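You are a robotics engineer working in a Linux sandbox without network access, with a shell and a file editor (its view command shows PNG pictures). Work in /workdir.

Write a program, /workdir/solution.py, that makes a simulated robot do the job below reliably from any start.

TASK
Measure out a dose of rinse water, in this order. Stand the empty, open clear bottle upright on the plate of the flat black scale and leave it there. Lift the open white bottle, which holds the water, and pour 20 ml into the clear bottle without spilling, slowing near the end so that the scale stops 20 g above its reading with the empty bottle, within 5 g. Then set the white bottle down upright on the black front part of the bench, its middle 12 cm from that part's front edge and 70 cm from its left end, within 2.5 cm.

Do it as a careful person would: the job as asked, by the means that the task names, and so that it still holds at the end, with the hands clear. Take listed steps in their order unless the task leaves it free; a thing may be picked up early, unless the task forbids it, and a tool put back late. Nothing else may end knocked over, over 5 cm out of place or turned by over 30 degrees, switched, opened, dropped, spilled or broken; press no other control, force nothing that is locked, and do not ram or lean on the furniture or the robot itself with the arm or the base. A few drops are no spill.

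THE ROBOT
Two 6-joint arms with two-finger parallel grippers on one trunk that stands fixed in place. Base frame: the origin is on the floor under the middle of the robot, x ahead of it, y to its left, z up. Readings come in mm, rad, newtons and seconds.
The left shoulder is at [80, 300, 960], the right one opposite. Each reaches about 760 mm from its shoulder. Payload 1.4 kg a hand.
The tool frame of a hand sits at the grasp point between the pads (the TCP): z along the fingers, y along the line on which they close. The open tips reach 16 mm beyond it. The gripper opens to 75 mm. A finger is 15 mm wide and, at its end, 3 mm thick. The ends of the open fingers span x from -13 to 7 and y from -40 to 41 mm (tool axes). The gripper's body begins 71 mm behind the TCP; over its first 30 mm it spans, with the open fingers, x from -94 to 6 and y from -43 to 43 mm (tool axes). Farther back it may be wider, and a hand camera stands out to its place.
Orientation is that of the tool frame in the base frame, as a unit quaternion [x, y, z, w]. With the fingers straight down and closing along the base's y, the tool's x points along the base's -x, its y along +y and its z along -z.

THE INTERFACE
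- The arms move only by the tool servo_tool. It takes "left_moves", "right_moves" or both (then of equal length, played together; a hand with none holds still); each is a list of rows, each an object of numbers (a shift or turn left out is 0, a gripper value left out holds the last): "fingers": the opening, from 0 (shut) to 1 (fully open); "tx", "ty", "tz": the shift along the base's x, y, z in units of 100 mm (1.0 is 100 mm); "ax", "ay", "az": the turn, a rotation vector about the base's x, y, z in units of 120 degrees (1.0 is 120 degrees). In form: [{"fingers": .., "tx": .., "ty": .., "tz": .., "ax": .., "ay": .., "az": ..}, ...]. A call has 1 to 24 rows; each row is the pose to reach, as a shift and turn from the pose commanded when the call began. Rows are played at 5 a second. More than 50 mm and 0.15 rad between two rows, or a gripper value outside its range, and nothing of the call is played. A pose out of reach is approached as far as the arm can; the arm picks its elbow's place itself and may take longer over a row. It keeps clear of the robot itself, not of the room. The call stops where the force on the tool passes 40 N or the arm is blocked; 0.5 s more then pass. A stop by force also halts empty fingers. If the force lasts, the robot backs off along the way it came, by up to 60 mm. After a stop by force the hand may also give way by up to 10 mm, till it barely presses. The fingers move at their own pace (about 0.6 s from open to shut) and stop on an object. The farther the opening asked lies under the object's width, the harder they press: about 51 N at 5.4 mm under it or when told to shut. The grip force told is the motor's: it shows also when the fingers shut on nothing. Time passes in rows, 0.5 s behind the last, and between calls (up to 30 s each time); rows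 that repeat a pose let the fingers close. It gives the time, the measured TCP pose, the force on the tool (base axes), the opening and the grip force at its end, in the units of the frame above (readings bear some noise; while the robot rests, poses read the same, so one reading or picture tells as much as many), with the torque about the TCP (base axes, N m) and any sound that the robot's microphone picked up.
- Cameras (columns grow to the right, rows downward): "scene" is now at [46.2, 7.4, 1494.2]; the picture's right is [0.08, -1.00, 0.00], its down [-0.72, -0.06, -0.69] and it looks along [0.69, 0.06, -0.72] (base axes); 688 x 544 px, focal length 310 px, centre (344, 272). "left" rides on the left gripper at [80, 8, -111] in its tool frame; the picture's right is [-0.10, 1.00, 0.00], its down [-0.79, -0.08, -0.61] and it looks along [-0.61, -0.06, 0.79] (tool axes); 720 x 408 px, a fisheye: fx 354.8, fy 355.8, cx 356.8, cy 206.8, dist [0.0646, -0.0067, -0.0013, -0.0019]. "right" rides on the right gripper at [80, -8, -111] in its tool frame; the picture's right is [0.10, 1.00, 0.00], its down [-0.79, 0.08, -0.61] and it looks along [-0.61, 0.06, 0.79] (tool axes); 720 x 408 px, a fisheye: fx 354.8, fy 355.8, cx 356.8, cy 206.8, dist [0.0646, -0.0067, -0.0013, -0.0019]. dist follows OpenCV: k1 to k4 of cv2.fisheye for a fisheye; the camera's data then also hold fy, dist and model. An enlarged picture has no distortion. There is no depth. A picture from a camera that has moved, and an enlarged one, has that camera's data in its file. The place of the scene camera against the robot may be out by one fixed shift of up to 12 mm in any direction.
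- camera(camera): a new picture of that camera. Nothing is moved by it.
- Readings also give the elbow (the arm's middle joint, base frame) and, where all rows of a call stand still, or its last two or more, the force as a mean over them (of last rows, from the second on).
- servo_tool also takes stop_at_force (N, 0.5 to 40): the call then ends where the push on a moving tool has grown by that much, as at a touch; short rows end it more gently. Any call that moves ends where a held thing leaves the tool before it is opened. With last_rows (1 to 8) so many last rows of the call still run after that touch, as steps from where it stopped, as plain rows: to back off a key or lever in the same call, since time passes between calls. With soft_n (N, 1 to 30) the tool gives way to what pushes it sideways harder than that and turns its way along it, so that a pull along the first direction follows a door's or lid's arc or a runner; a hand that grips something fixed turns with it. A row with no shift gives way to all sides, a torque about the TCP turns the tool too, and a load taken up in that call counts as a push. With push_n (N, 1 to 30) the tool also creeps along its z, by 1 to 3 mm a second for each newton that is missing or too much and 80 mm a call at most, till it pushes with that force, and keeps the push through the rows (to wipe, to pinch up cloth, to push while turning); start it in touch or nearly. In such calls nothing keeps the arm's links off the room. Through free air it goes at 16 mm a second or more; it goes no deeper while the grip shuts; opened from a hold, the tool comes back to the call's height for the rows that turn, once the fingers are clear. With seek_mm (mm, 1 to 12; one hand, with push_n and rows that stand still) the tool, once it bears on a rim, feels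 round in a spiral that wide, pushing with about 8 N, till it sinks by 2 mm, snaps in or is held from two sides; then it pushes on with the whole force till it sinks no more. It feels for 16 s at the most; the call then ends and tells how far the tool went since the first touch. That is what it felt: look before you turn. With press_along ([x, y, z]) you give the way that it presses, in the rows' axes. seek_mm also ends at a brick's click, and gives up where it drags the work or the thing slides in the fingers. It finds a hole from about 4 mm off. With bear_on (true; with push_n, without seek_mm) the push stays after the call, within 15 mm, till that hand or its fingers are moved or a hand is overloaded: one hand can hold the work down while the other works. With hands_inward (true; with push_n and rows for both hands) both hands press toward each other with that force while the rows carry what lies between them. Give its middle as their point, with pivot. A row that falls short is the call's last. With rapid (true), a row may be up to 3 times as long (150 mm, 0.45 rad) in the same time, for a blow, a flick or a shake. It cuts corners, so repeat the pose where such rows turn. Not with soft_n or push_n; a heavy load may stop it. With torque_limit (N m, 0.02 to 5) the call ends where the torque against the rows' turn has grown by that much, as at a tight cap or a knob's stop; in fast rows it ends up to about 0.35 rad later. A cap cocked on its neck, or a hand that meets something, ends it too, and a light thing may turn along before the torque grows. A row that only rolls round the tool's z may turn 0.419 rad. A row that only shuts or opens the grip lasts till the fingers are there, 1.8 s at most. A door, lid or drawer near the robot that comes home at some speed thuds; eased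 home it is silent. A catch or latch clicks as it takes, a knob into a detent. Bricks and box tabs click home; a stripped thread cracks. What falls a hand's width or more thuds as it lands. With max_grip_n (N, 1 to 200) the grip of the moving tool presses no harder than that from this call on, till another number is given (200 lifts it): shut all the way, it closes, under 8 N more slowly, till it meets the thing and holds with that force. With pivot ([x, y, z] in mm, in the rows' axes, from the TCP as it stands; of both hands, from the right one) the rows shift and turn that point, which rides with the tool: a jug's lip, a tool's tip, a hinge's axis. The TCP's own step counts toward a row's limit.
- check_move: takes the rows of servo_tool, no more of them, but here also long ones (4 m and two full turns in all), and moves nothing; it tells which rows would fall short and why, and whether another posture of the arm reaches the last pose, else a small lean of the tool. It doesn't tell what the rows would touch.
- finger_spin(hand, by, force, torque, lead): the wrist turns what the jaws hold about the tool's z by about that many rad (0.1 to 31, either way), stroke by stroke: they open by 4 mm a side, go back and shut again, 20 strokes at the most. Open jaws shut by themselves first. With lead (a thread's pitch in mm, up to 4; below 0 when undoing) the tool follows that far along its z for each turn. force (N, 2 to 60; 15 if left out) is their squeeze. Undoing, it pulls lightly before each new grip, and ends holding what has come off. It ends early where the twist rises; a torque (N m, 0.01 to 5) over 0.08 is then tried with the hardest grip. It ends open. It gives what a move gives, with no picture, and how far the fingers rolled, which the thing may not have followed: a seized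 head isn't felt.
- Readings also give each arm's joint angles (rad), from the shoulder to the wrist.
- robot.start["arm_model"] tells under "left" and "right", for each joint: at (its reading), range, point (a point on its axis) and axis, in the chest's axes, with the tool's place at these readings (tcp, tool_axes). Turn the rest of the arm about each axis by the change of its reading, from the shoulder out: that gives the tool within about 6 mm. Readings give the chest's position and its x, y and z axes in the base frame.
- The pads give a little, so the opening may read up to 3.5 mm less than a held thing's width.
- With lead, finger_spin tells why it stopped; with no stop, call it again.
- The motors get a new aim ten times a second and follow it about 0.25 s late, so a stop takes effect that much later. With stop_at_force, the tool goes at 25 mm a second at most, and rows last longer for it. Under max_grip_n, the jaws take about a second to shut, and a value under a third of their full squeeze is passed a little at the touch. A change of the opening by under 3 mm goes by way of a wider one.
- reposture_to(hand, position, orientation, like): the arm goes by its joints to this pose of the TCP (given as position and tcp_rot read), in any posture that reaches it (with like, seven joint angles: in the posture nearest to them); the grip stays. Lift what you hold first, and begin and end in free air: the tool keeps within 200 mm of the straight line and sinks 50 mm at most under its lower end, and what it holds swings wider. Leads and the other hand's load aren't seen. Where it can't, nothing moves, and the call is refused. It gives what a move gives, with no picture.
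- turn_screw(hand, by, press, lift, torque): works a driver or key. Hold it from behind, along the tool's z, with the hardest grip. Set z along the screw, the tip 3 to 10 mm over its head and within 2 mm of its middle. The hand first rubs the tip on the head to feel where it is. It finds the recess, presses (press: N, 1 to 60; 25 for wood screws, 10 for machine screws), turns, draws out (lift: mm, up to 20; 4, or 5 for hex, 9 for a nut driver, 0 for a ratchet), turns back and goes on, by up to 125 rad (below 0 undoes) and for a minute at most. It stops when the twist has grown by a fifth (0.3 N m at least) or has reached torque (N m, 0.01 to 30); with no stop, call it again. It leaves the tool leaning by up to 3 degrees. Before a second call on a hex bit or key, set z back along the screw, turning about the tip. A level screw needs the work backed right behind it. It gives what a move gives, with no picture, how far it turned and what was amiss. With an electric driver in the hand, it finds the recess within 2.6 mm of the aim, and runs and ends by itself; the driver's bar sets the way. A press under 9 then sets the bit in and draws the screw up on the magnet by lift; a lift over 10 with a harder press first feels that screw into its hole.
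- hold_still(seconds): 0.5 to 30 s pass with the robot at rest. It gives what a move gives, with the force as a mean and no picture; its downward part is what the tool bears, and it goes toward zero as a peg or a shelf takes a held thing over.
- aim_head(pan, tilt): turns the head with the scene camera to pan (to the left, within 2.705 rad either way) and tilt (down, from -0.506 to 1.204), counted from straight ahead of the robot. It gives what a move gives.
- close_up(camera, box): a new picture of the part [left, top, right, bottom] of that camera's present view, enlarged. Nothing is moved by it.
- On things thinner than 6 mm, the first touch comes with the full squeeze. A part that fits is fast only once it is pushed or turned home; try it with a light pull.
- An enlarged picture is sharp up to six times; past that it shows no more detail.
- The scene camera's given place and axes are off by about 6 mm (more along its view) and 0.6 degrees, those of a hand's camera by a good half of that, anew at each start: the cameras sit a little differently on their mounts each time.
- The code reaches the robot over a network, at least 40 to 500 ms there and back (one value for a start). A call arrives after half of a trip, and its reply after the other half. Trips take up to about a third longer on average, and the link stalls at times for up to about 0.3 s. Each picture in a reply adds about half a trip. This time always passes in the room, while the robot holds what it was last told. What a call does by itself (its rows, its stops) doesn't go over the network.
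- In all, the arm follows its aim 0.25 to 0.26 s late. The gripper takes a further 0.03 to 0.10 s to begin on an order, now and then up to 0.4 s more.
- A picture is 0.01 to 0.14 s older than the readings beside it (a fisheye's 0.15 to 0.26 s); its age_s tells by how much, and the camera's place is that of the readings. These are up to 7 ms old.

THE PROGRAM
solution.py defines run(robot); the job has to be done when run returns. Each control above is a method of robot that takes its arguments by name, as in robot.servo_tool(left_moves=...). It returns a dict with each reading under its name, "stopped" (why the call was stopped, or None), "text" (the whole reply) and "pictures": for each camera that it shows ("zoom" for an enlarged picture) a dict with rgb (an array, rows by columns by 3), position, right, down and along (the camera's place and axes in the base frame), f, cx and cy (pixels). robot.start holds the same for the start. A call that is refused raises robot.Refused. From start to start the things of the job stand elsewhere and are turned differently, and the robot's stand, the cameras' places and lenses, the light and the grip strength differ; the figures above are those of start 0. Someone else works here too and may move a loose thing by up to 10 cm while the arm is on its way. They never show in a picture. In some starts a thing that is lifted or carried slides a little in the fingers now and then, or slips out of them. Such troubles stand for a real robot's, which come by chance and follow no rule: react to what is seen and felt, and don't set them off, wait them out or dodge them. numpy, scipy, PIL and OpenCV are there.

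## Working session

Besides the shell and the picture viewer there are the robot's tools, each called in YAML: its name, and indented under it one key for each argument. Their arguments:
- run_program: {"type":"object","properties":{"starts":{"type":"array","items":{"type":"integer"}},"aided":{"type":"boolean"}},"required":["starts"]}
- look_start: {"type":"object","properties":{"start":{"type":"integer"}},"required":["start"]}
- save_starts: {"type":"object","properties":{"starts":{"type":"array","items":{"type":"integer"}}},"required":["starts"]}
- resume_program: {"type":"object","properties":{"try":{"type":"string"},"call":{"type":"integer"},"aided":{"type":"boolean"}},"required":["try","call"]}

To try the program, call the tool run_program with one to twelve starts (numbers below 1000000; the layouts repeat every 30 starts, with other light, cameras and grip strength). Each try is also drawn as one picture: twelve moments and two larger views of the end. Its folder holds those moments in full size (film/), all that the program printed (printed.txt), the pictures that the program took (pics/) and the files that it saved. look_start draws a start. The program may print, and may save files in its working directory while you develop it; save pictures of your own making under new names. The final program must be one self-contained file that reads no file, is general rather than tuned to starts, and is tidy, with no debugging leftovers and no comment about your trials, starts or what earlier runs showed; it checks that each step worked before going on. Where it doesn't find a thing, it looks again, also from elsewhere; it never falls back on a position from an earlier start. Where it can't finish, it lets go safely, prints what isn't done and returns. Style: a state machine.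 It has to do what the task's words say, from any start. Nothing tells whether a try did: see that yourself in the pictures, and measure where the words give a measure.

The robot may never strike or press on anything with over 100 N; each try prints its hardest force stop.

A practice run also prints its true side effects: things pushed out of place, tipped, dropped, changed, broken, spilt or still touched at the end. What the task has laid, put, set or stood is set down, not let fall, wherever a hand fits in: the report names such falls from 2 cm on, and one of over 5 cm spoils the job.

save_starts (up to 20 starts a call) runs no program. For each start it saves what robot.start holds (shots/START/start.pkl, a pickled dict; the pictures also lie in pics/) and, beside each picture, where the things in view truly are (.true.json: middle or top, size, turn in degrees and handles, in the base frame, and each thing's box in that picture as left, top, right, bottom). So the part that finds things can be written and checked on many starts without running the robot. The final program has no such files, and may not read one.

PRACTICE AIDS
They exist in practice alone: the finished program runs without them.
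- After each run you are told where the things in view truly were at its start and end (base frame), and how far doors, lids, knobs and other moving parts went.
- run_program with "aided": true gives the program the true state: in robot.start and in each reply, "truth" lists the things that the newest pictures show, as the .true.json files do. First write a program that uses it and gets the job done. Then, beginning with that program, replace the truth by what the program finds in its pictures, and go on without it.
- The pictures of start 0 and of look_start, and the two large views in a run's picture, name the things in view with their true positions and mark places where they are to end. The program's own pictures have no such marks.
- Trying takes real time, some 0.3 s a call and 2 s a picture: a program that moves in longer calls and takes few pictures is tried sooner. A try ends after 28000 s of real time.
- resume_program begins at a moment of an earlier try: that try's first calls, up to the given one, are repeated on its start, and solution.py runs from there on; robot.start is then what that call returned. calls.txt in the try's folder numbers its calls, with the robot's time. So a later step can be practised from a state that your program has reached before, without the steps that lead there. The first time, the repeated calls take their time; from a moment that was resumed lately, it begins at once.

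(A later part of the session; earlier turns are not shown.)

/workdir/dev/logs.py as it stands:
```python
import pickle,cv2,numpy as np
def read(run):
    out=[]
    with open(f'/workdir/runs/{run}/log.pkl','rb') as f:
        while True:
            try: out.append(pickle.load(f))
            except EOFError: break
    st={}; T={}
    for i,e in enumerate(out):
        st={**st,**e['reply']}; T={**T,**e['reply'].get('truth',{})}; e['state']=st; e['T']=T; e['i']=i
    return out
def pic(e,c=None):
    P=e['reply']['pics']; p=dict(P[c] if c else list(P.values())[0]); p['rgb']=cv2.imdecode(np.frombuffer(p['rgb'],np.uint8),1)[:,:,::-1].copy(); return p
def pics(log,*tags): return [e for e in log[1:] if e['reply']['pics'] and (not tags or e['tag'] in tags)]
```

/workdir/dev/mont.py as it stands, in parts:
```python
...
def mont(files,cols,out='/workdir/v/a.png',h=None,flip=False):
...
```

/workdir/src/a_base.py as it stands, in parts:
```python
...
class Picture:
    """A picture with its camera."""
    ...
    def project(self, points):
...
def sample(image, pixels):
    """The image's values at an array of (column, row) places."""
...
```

View /workdir/v/a.png

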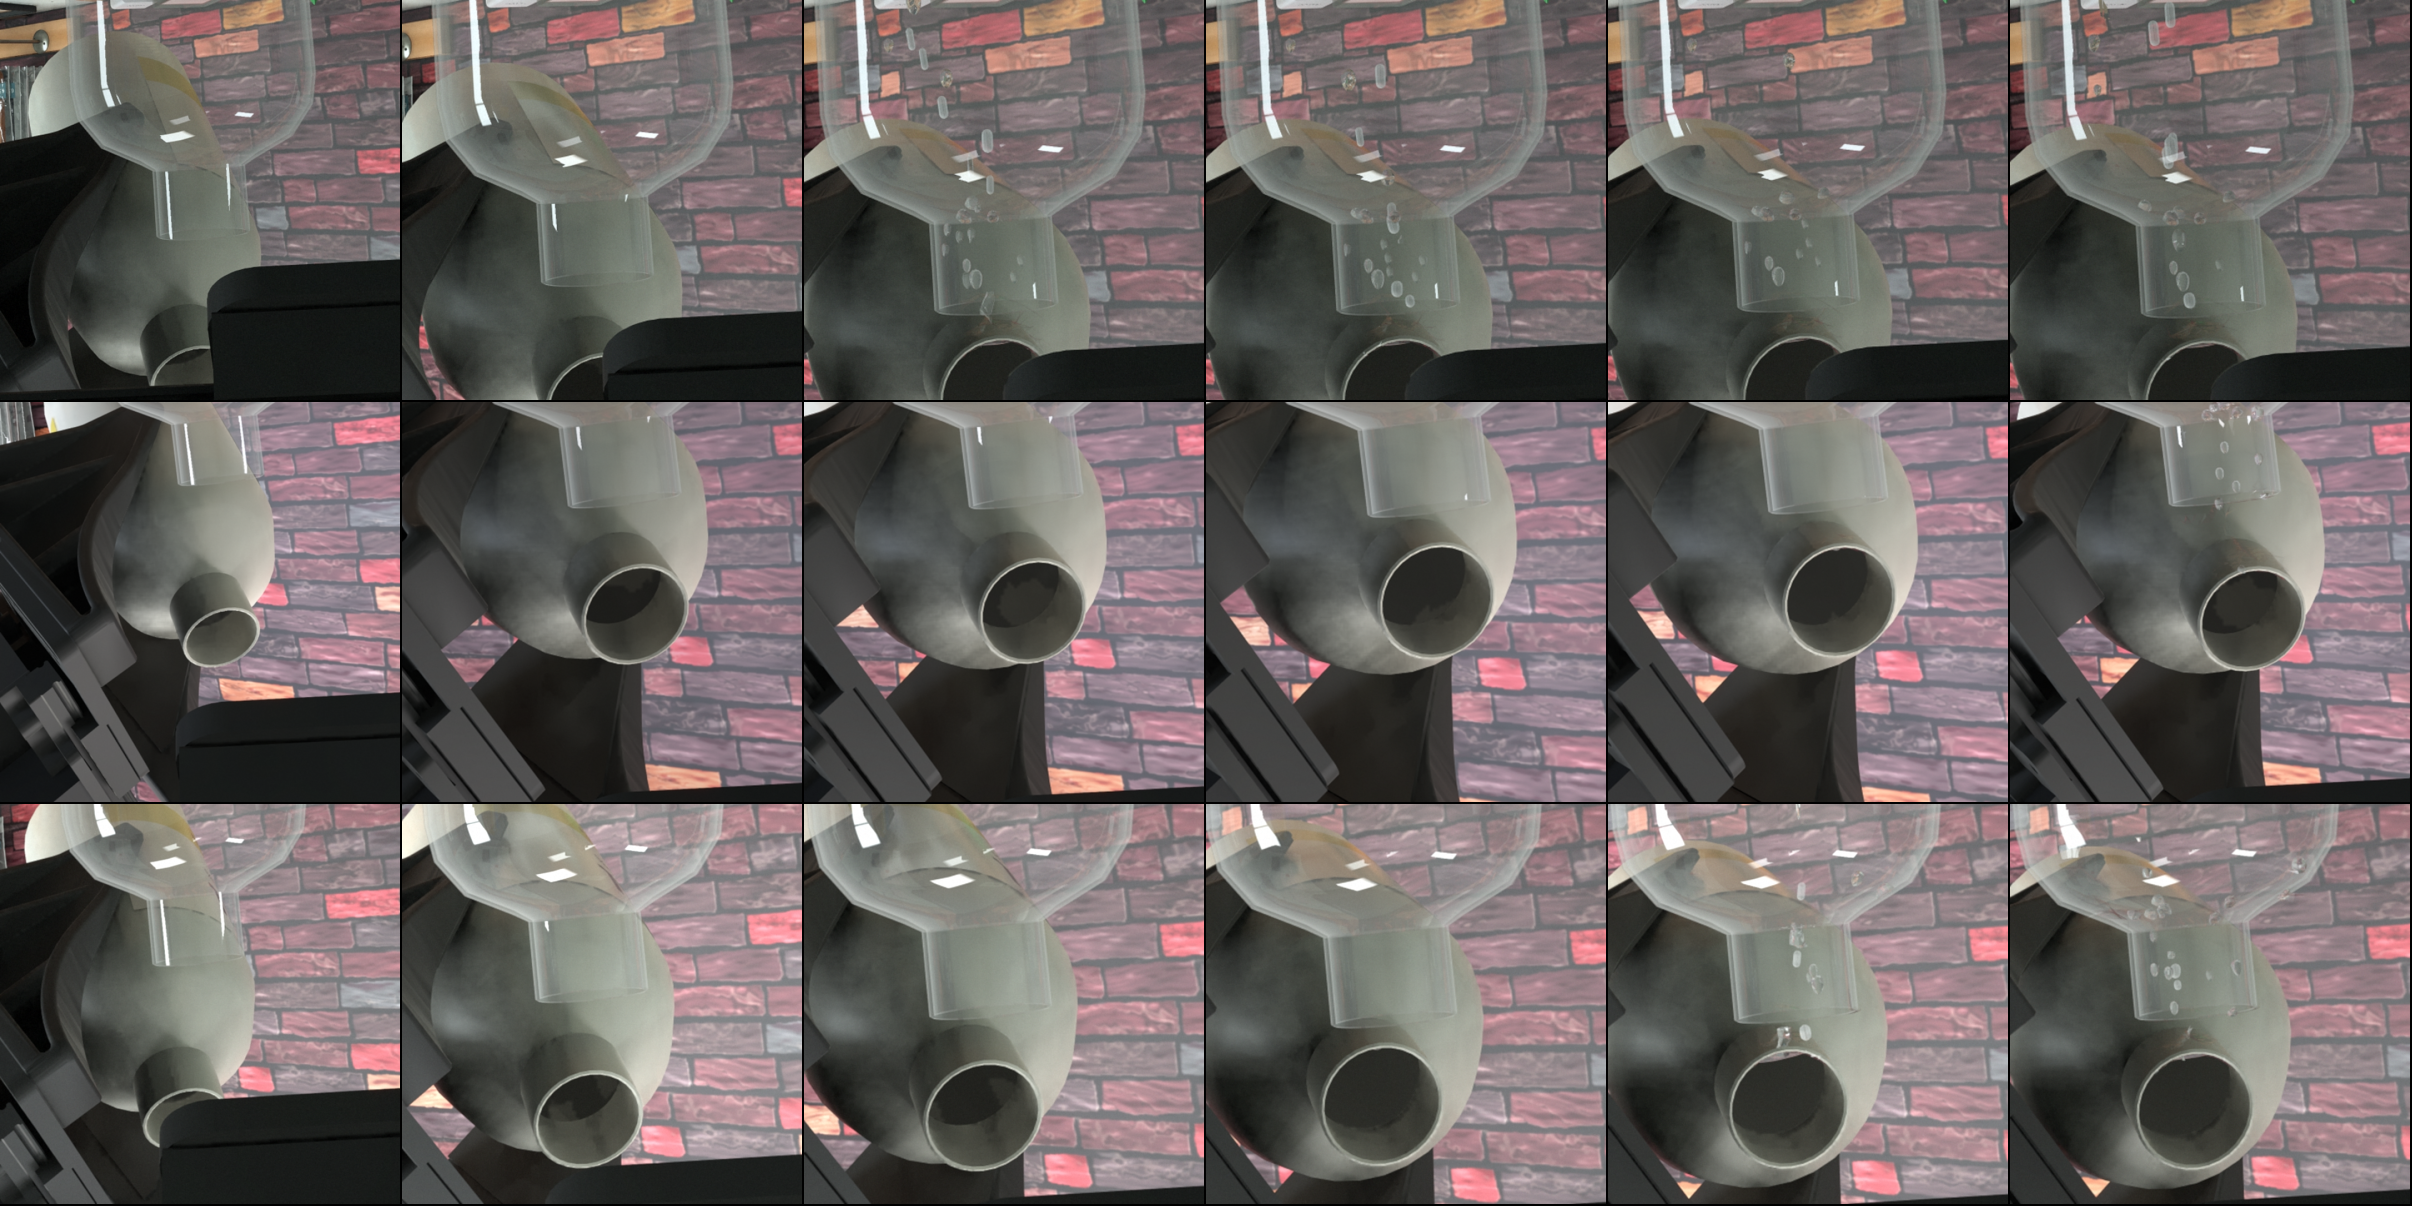

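```bash
cd /workdir; python3 - <<'E'
import sys; sys.path.insert(0,'dev')
from logs import *; from mont import mont
ims=[]
for s in(1,8,3):
    L=read(f'010_start{s}'); P=pics(L,'far','s120','s55','s0')
    ims+=[pic(e)['rgb'][::-1,::-1,::-1][:,110:610] for e in P]
mont(ims,4)
ims=[]
for s in(1,8,3):
    L=read(f'010_start{s}'); P=pics(L,'survey','survey left','survey right','scene holding','scene clear')
    ims+=[pic(e)['rgb'][:,:,::-1] for e in P]
mont(ims,5,h=400,out='v/b.png')
E
```

```text
(no output)
```

View /workdir/v/a.png

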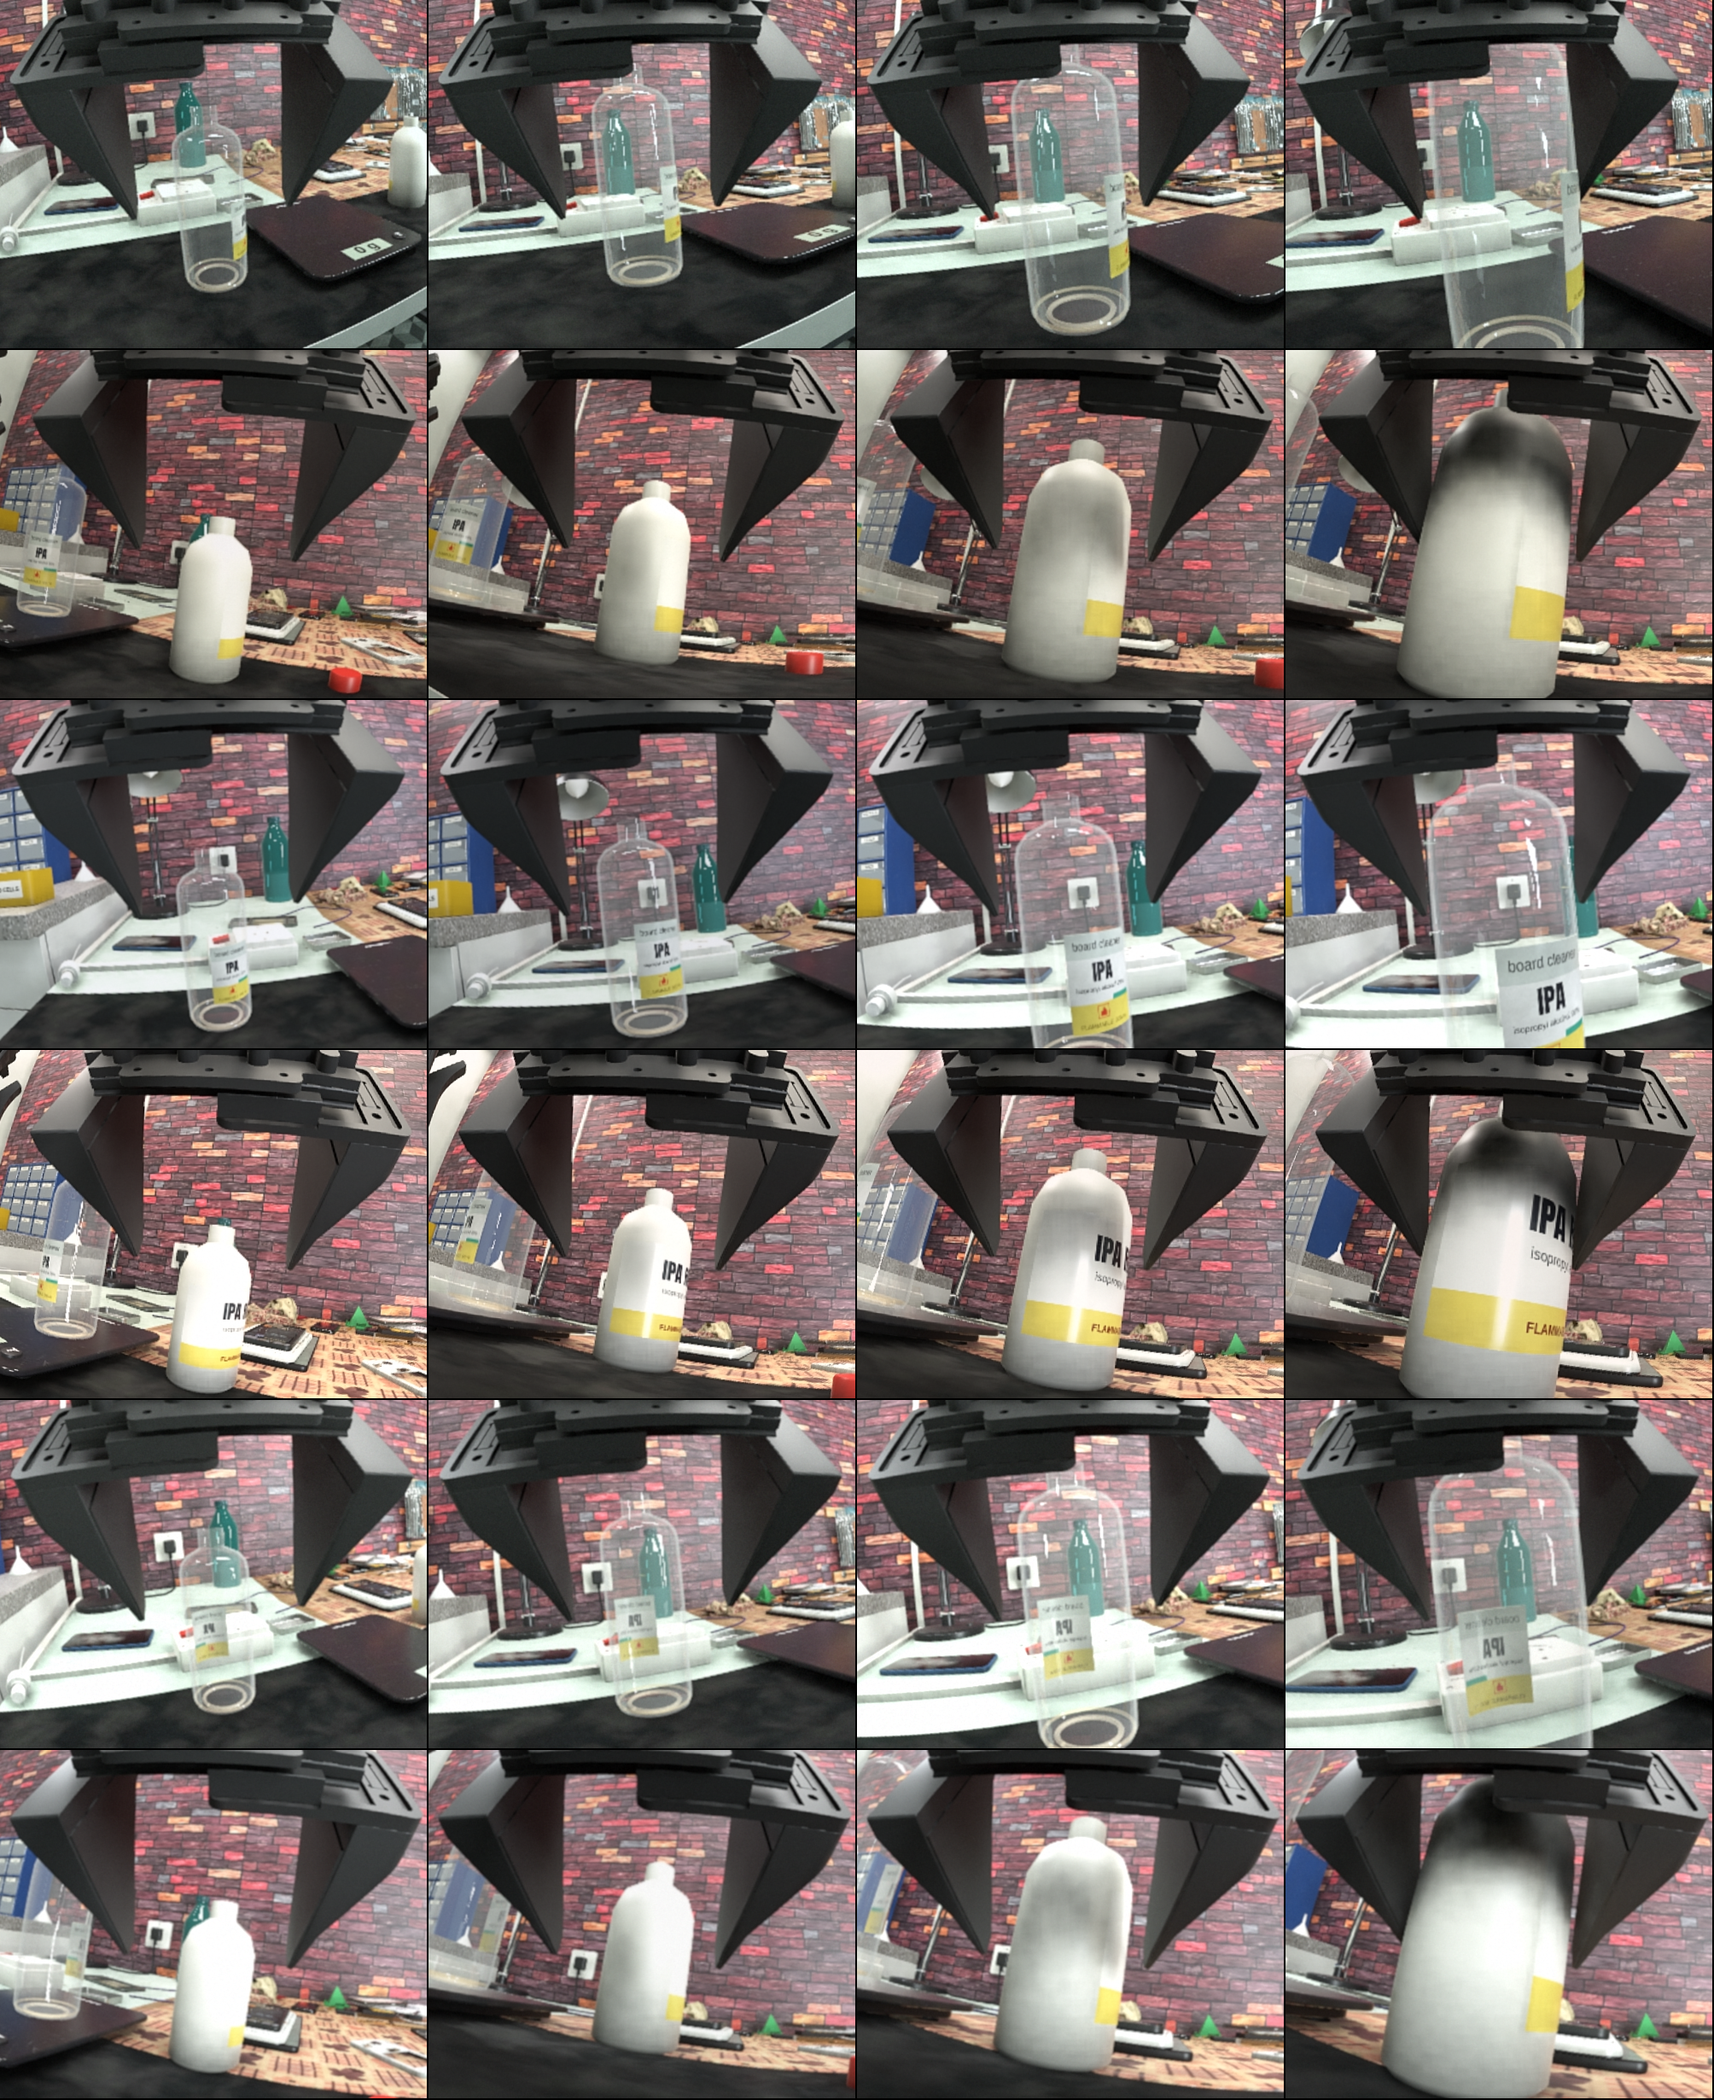

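View /workdir/v/b.png

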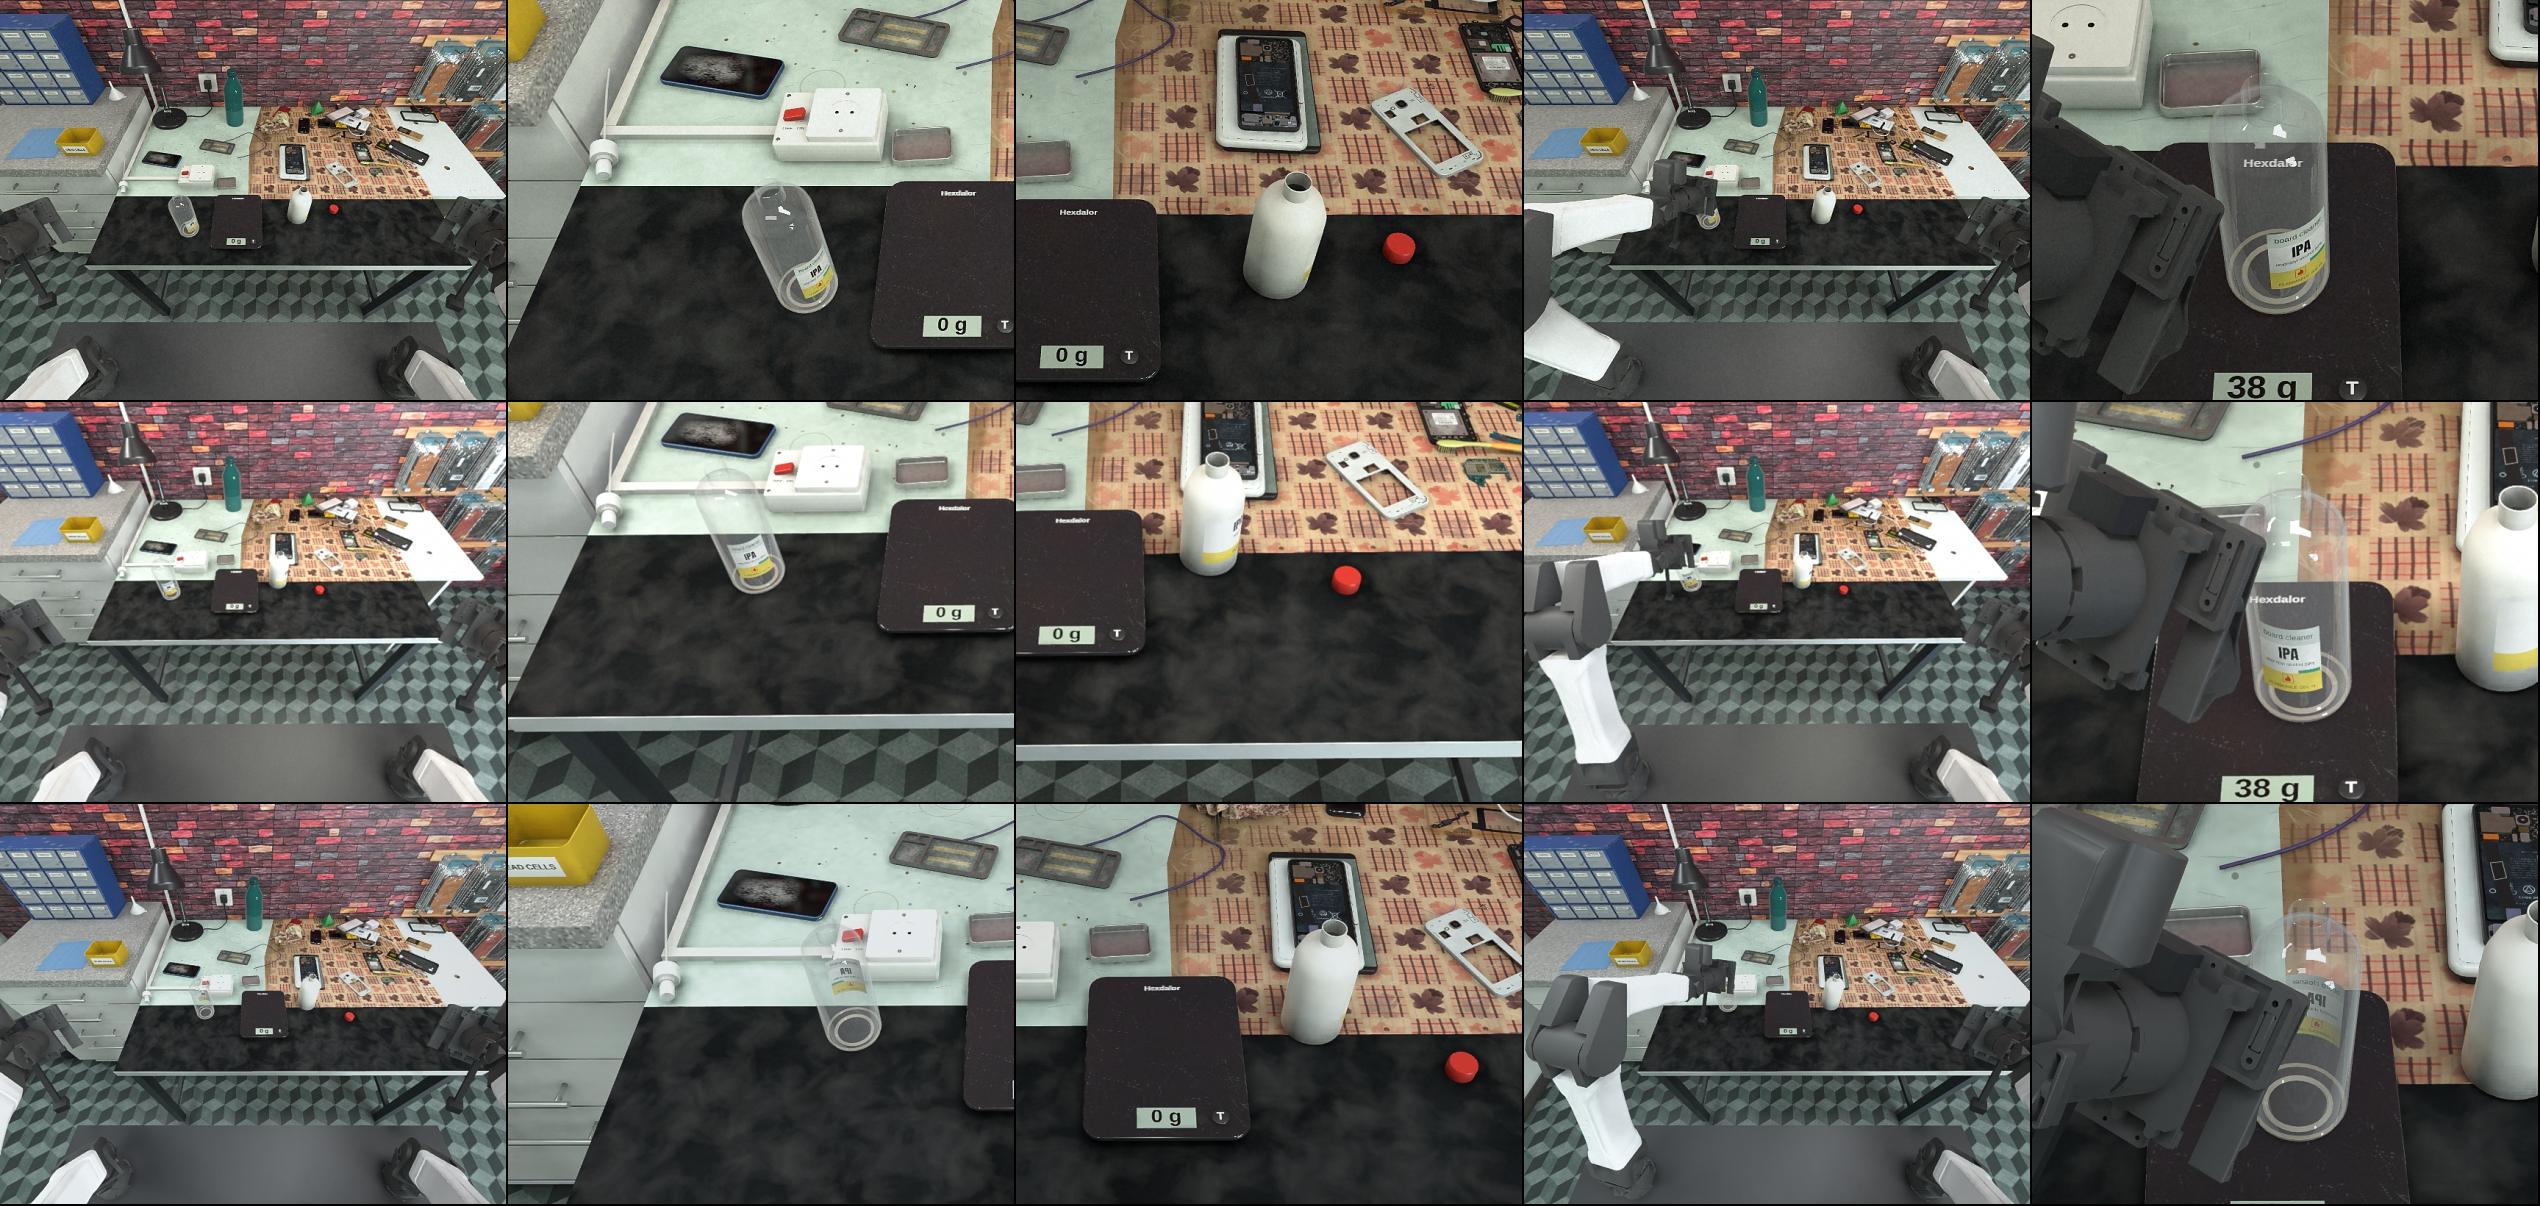

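```bash
cd /workdir; cat > dev/fing.py <<'E'
import sys; sys.path.insert(0,'/workdir/dev')
exec(open('/workdir/src/a_base.py').read())
from logs import *; from mont import mont
np.set_printoptions(precision=1,suppress=True,linewidth=200)
def toolpic(e,h):
    p=Picture(pic(e)); S=e['state']; P=np.array(S[h+'_position']); R=Rotation.from_quat(S[h+'_tcp_rot']).as_matrix()
    p.origin=R.T@(p.origin-P); p.axes=p.axes@R; return p
ims=[]
for s in(1,8,3):
    L=read(f'010_start{s}')
    for e,h in zip(pics(L,'s120'),('left','right')):
        p=toolpic(e,h)
        row=[]
        for y in(-37.5,37.5):
            X,Z=np.mgrid[-100:20:.25,-80:30:.25]; im=np.ascontiguousarray(sample(p.rgb,p.project(np.stack([X,0*X+y,Z],-1)))[:,:,::-1])
            im=(255*(im/255)**.6).astype(np.uint8); im[::40]=(0,160,0); im[:,::40]=(0,160,0); im[400]=255; im[:,320]=255; row.append(im)
        Z,Y=np.mgrid[-80:40:.25,-90:90:.25]; im=np.ascontiguousarray(sample(p.rgb,p.project(np.stack([0*Y+6,Y,Z],-1)))[:,:,::-1])
        im=(255*(im/255)**.6).astype(np.uint8); im[::40]=(0,160,0); im[:,::40]=(0,160,0); im[320]=255; im[:,360]=255; row.append(im)
        ims+=row
mont(ims[:12],3)
E
python3 dev/fing.py
```

```text
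(no output)
```

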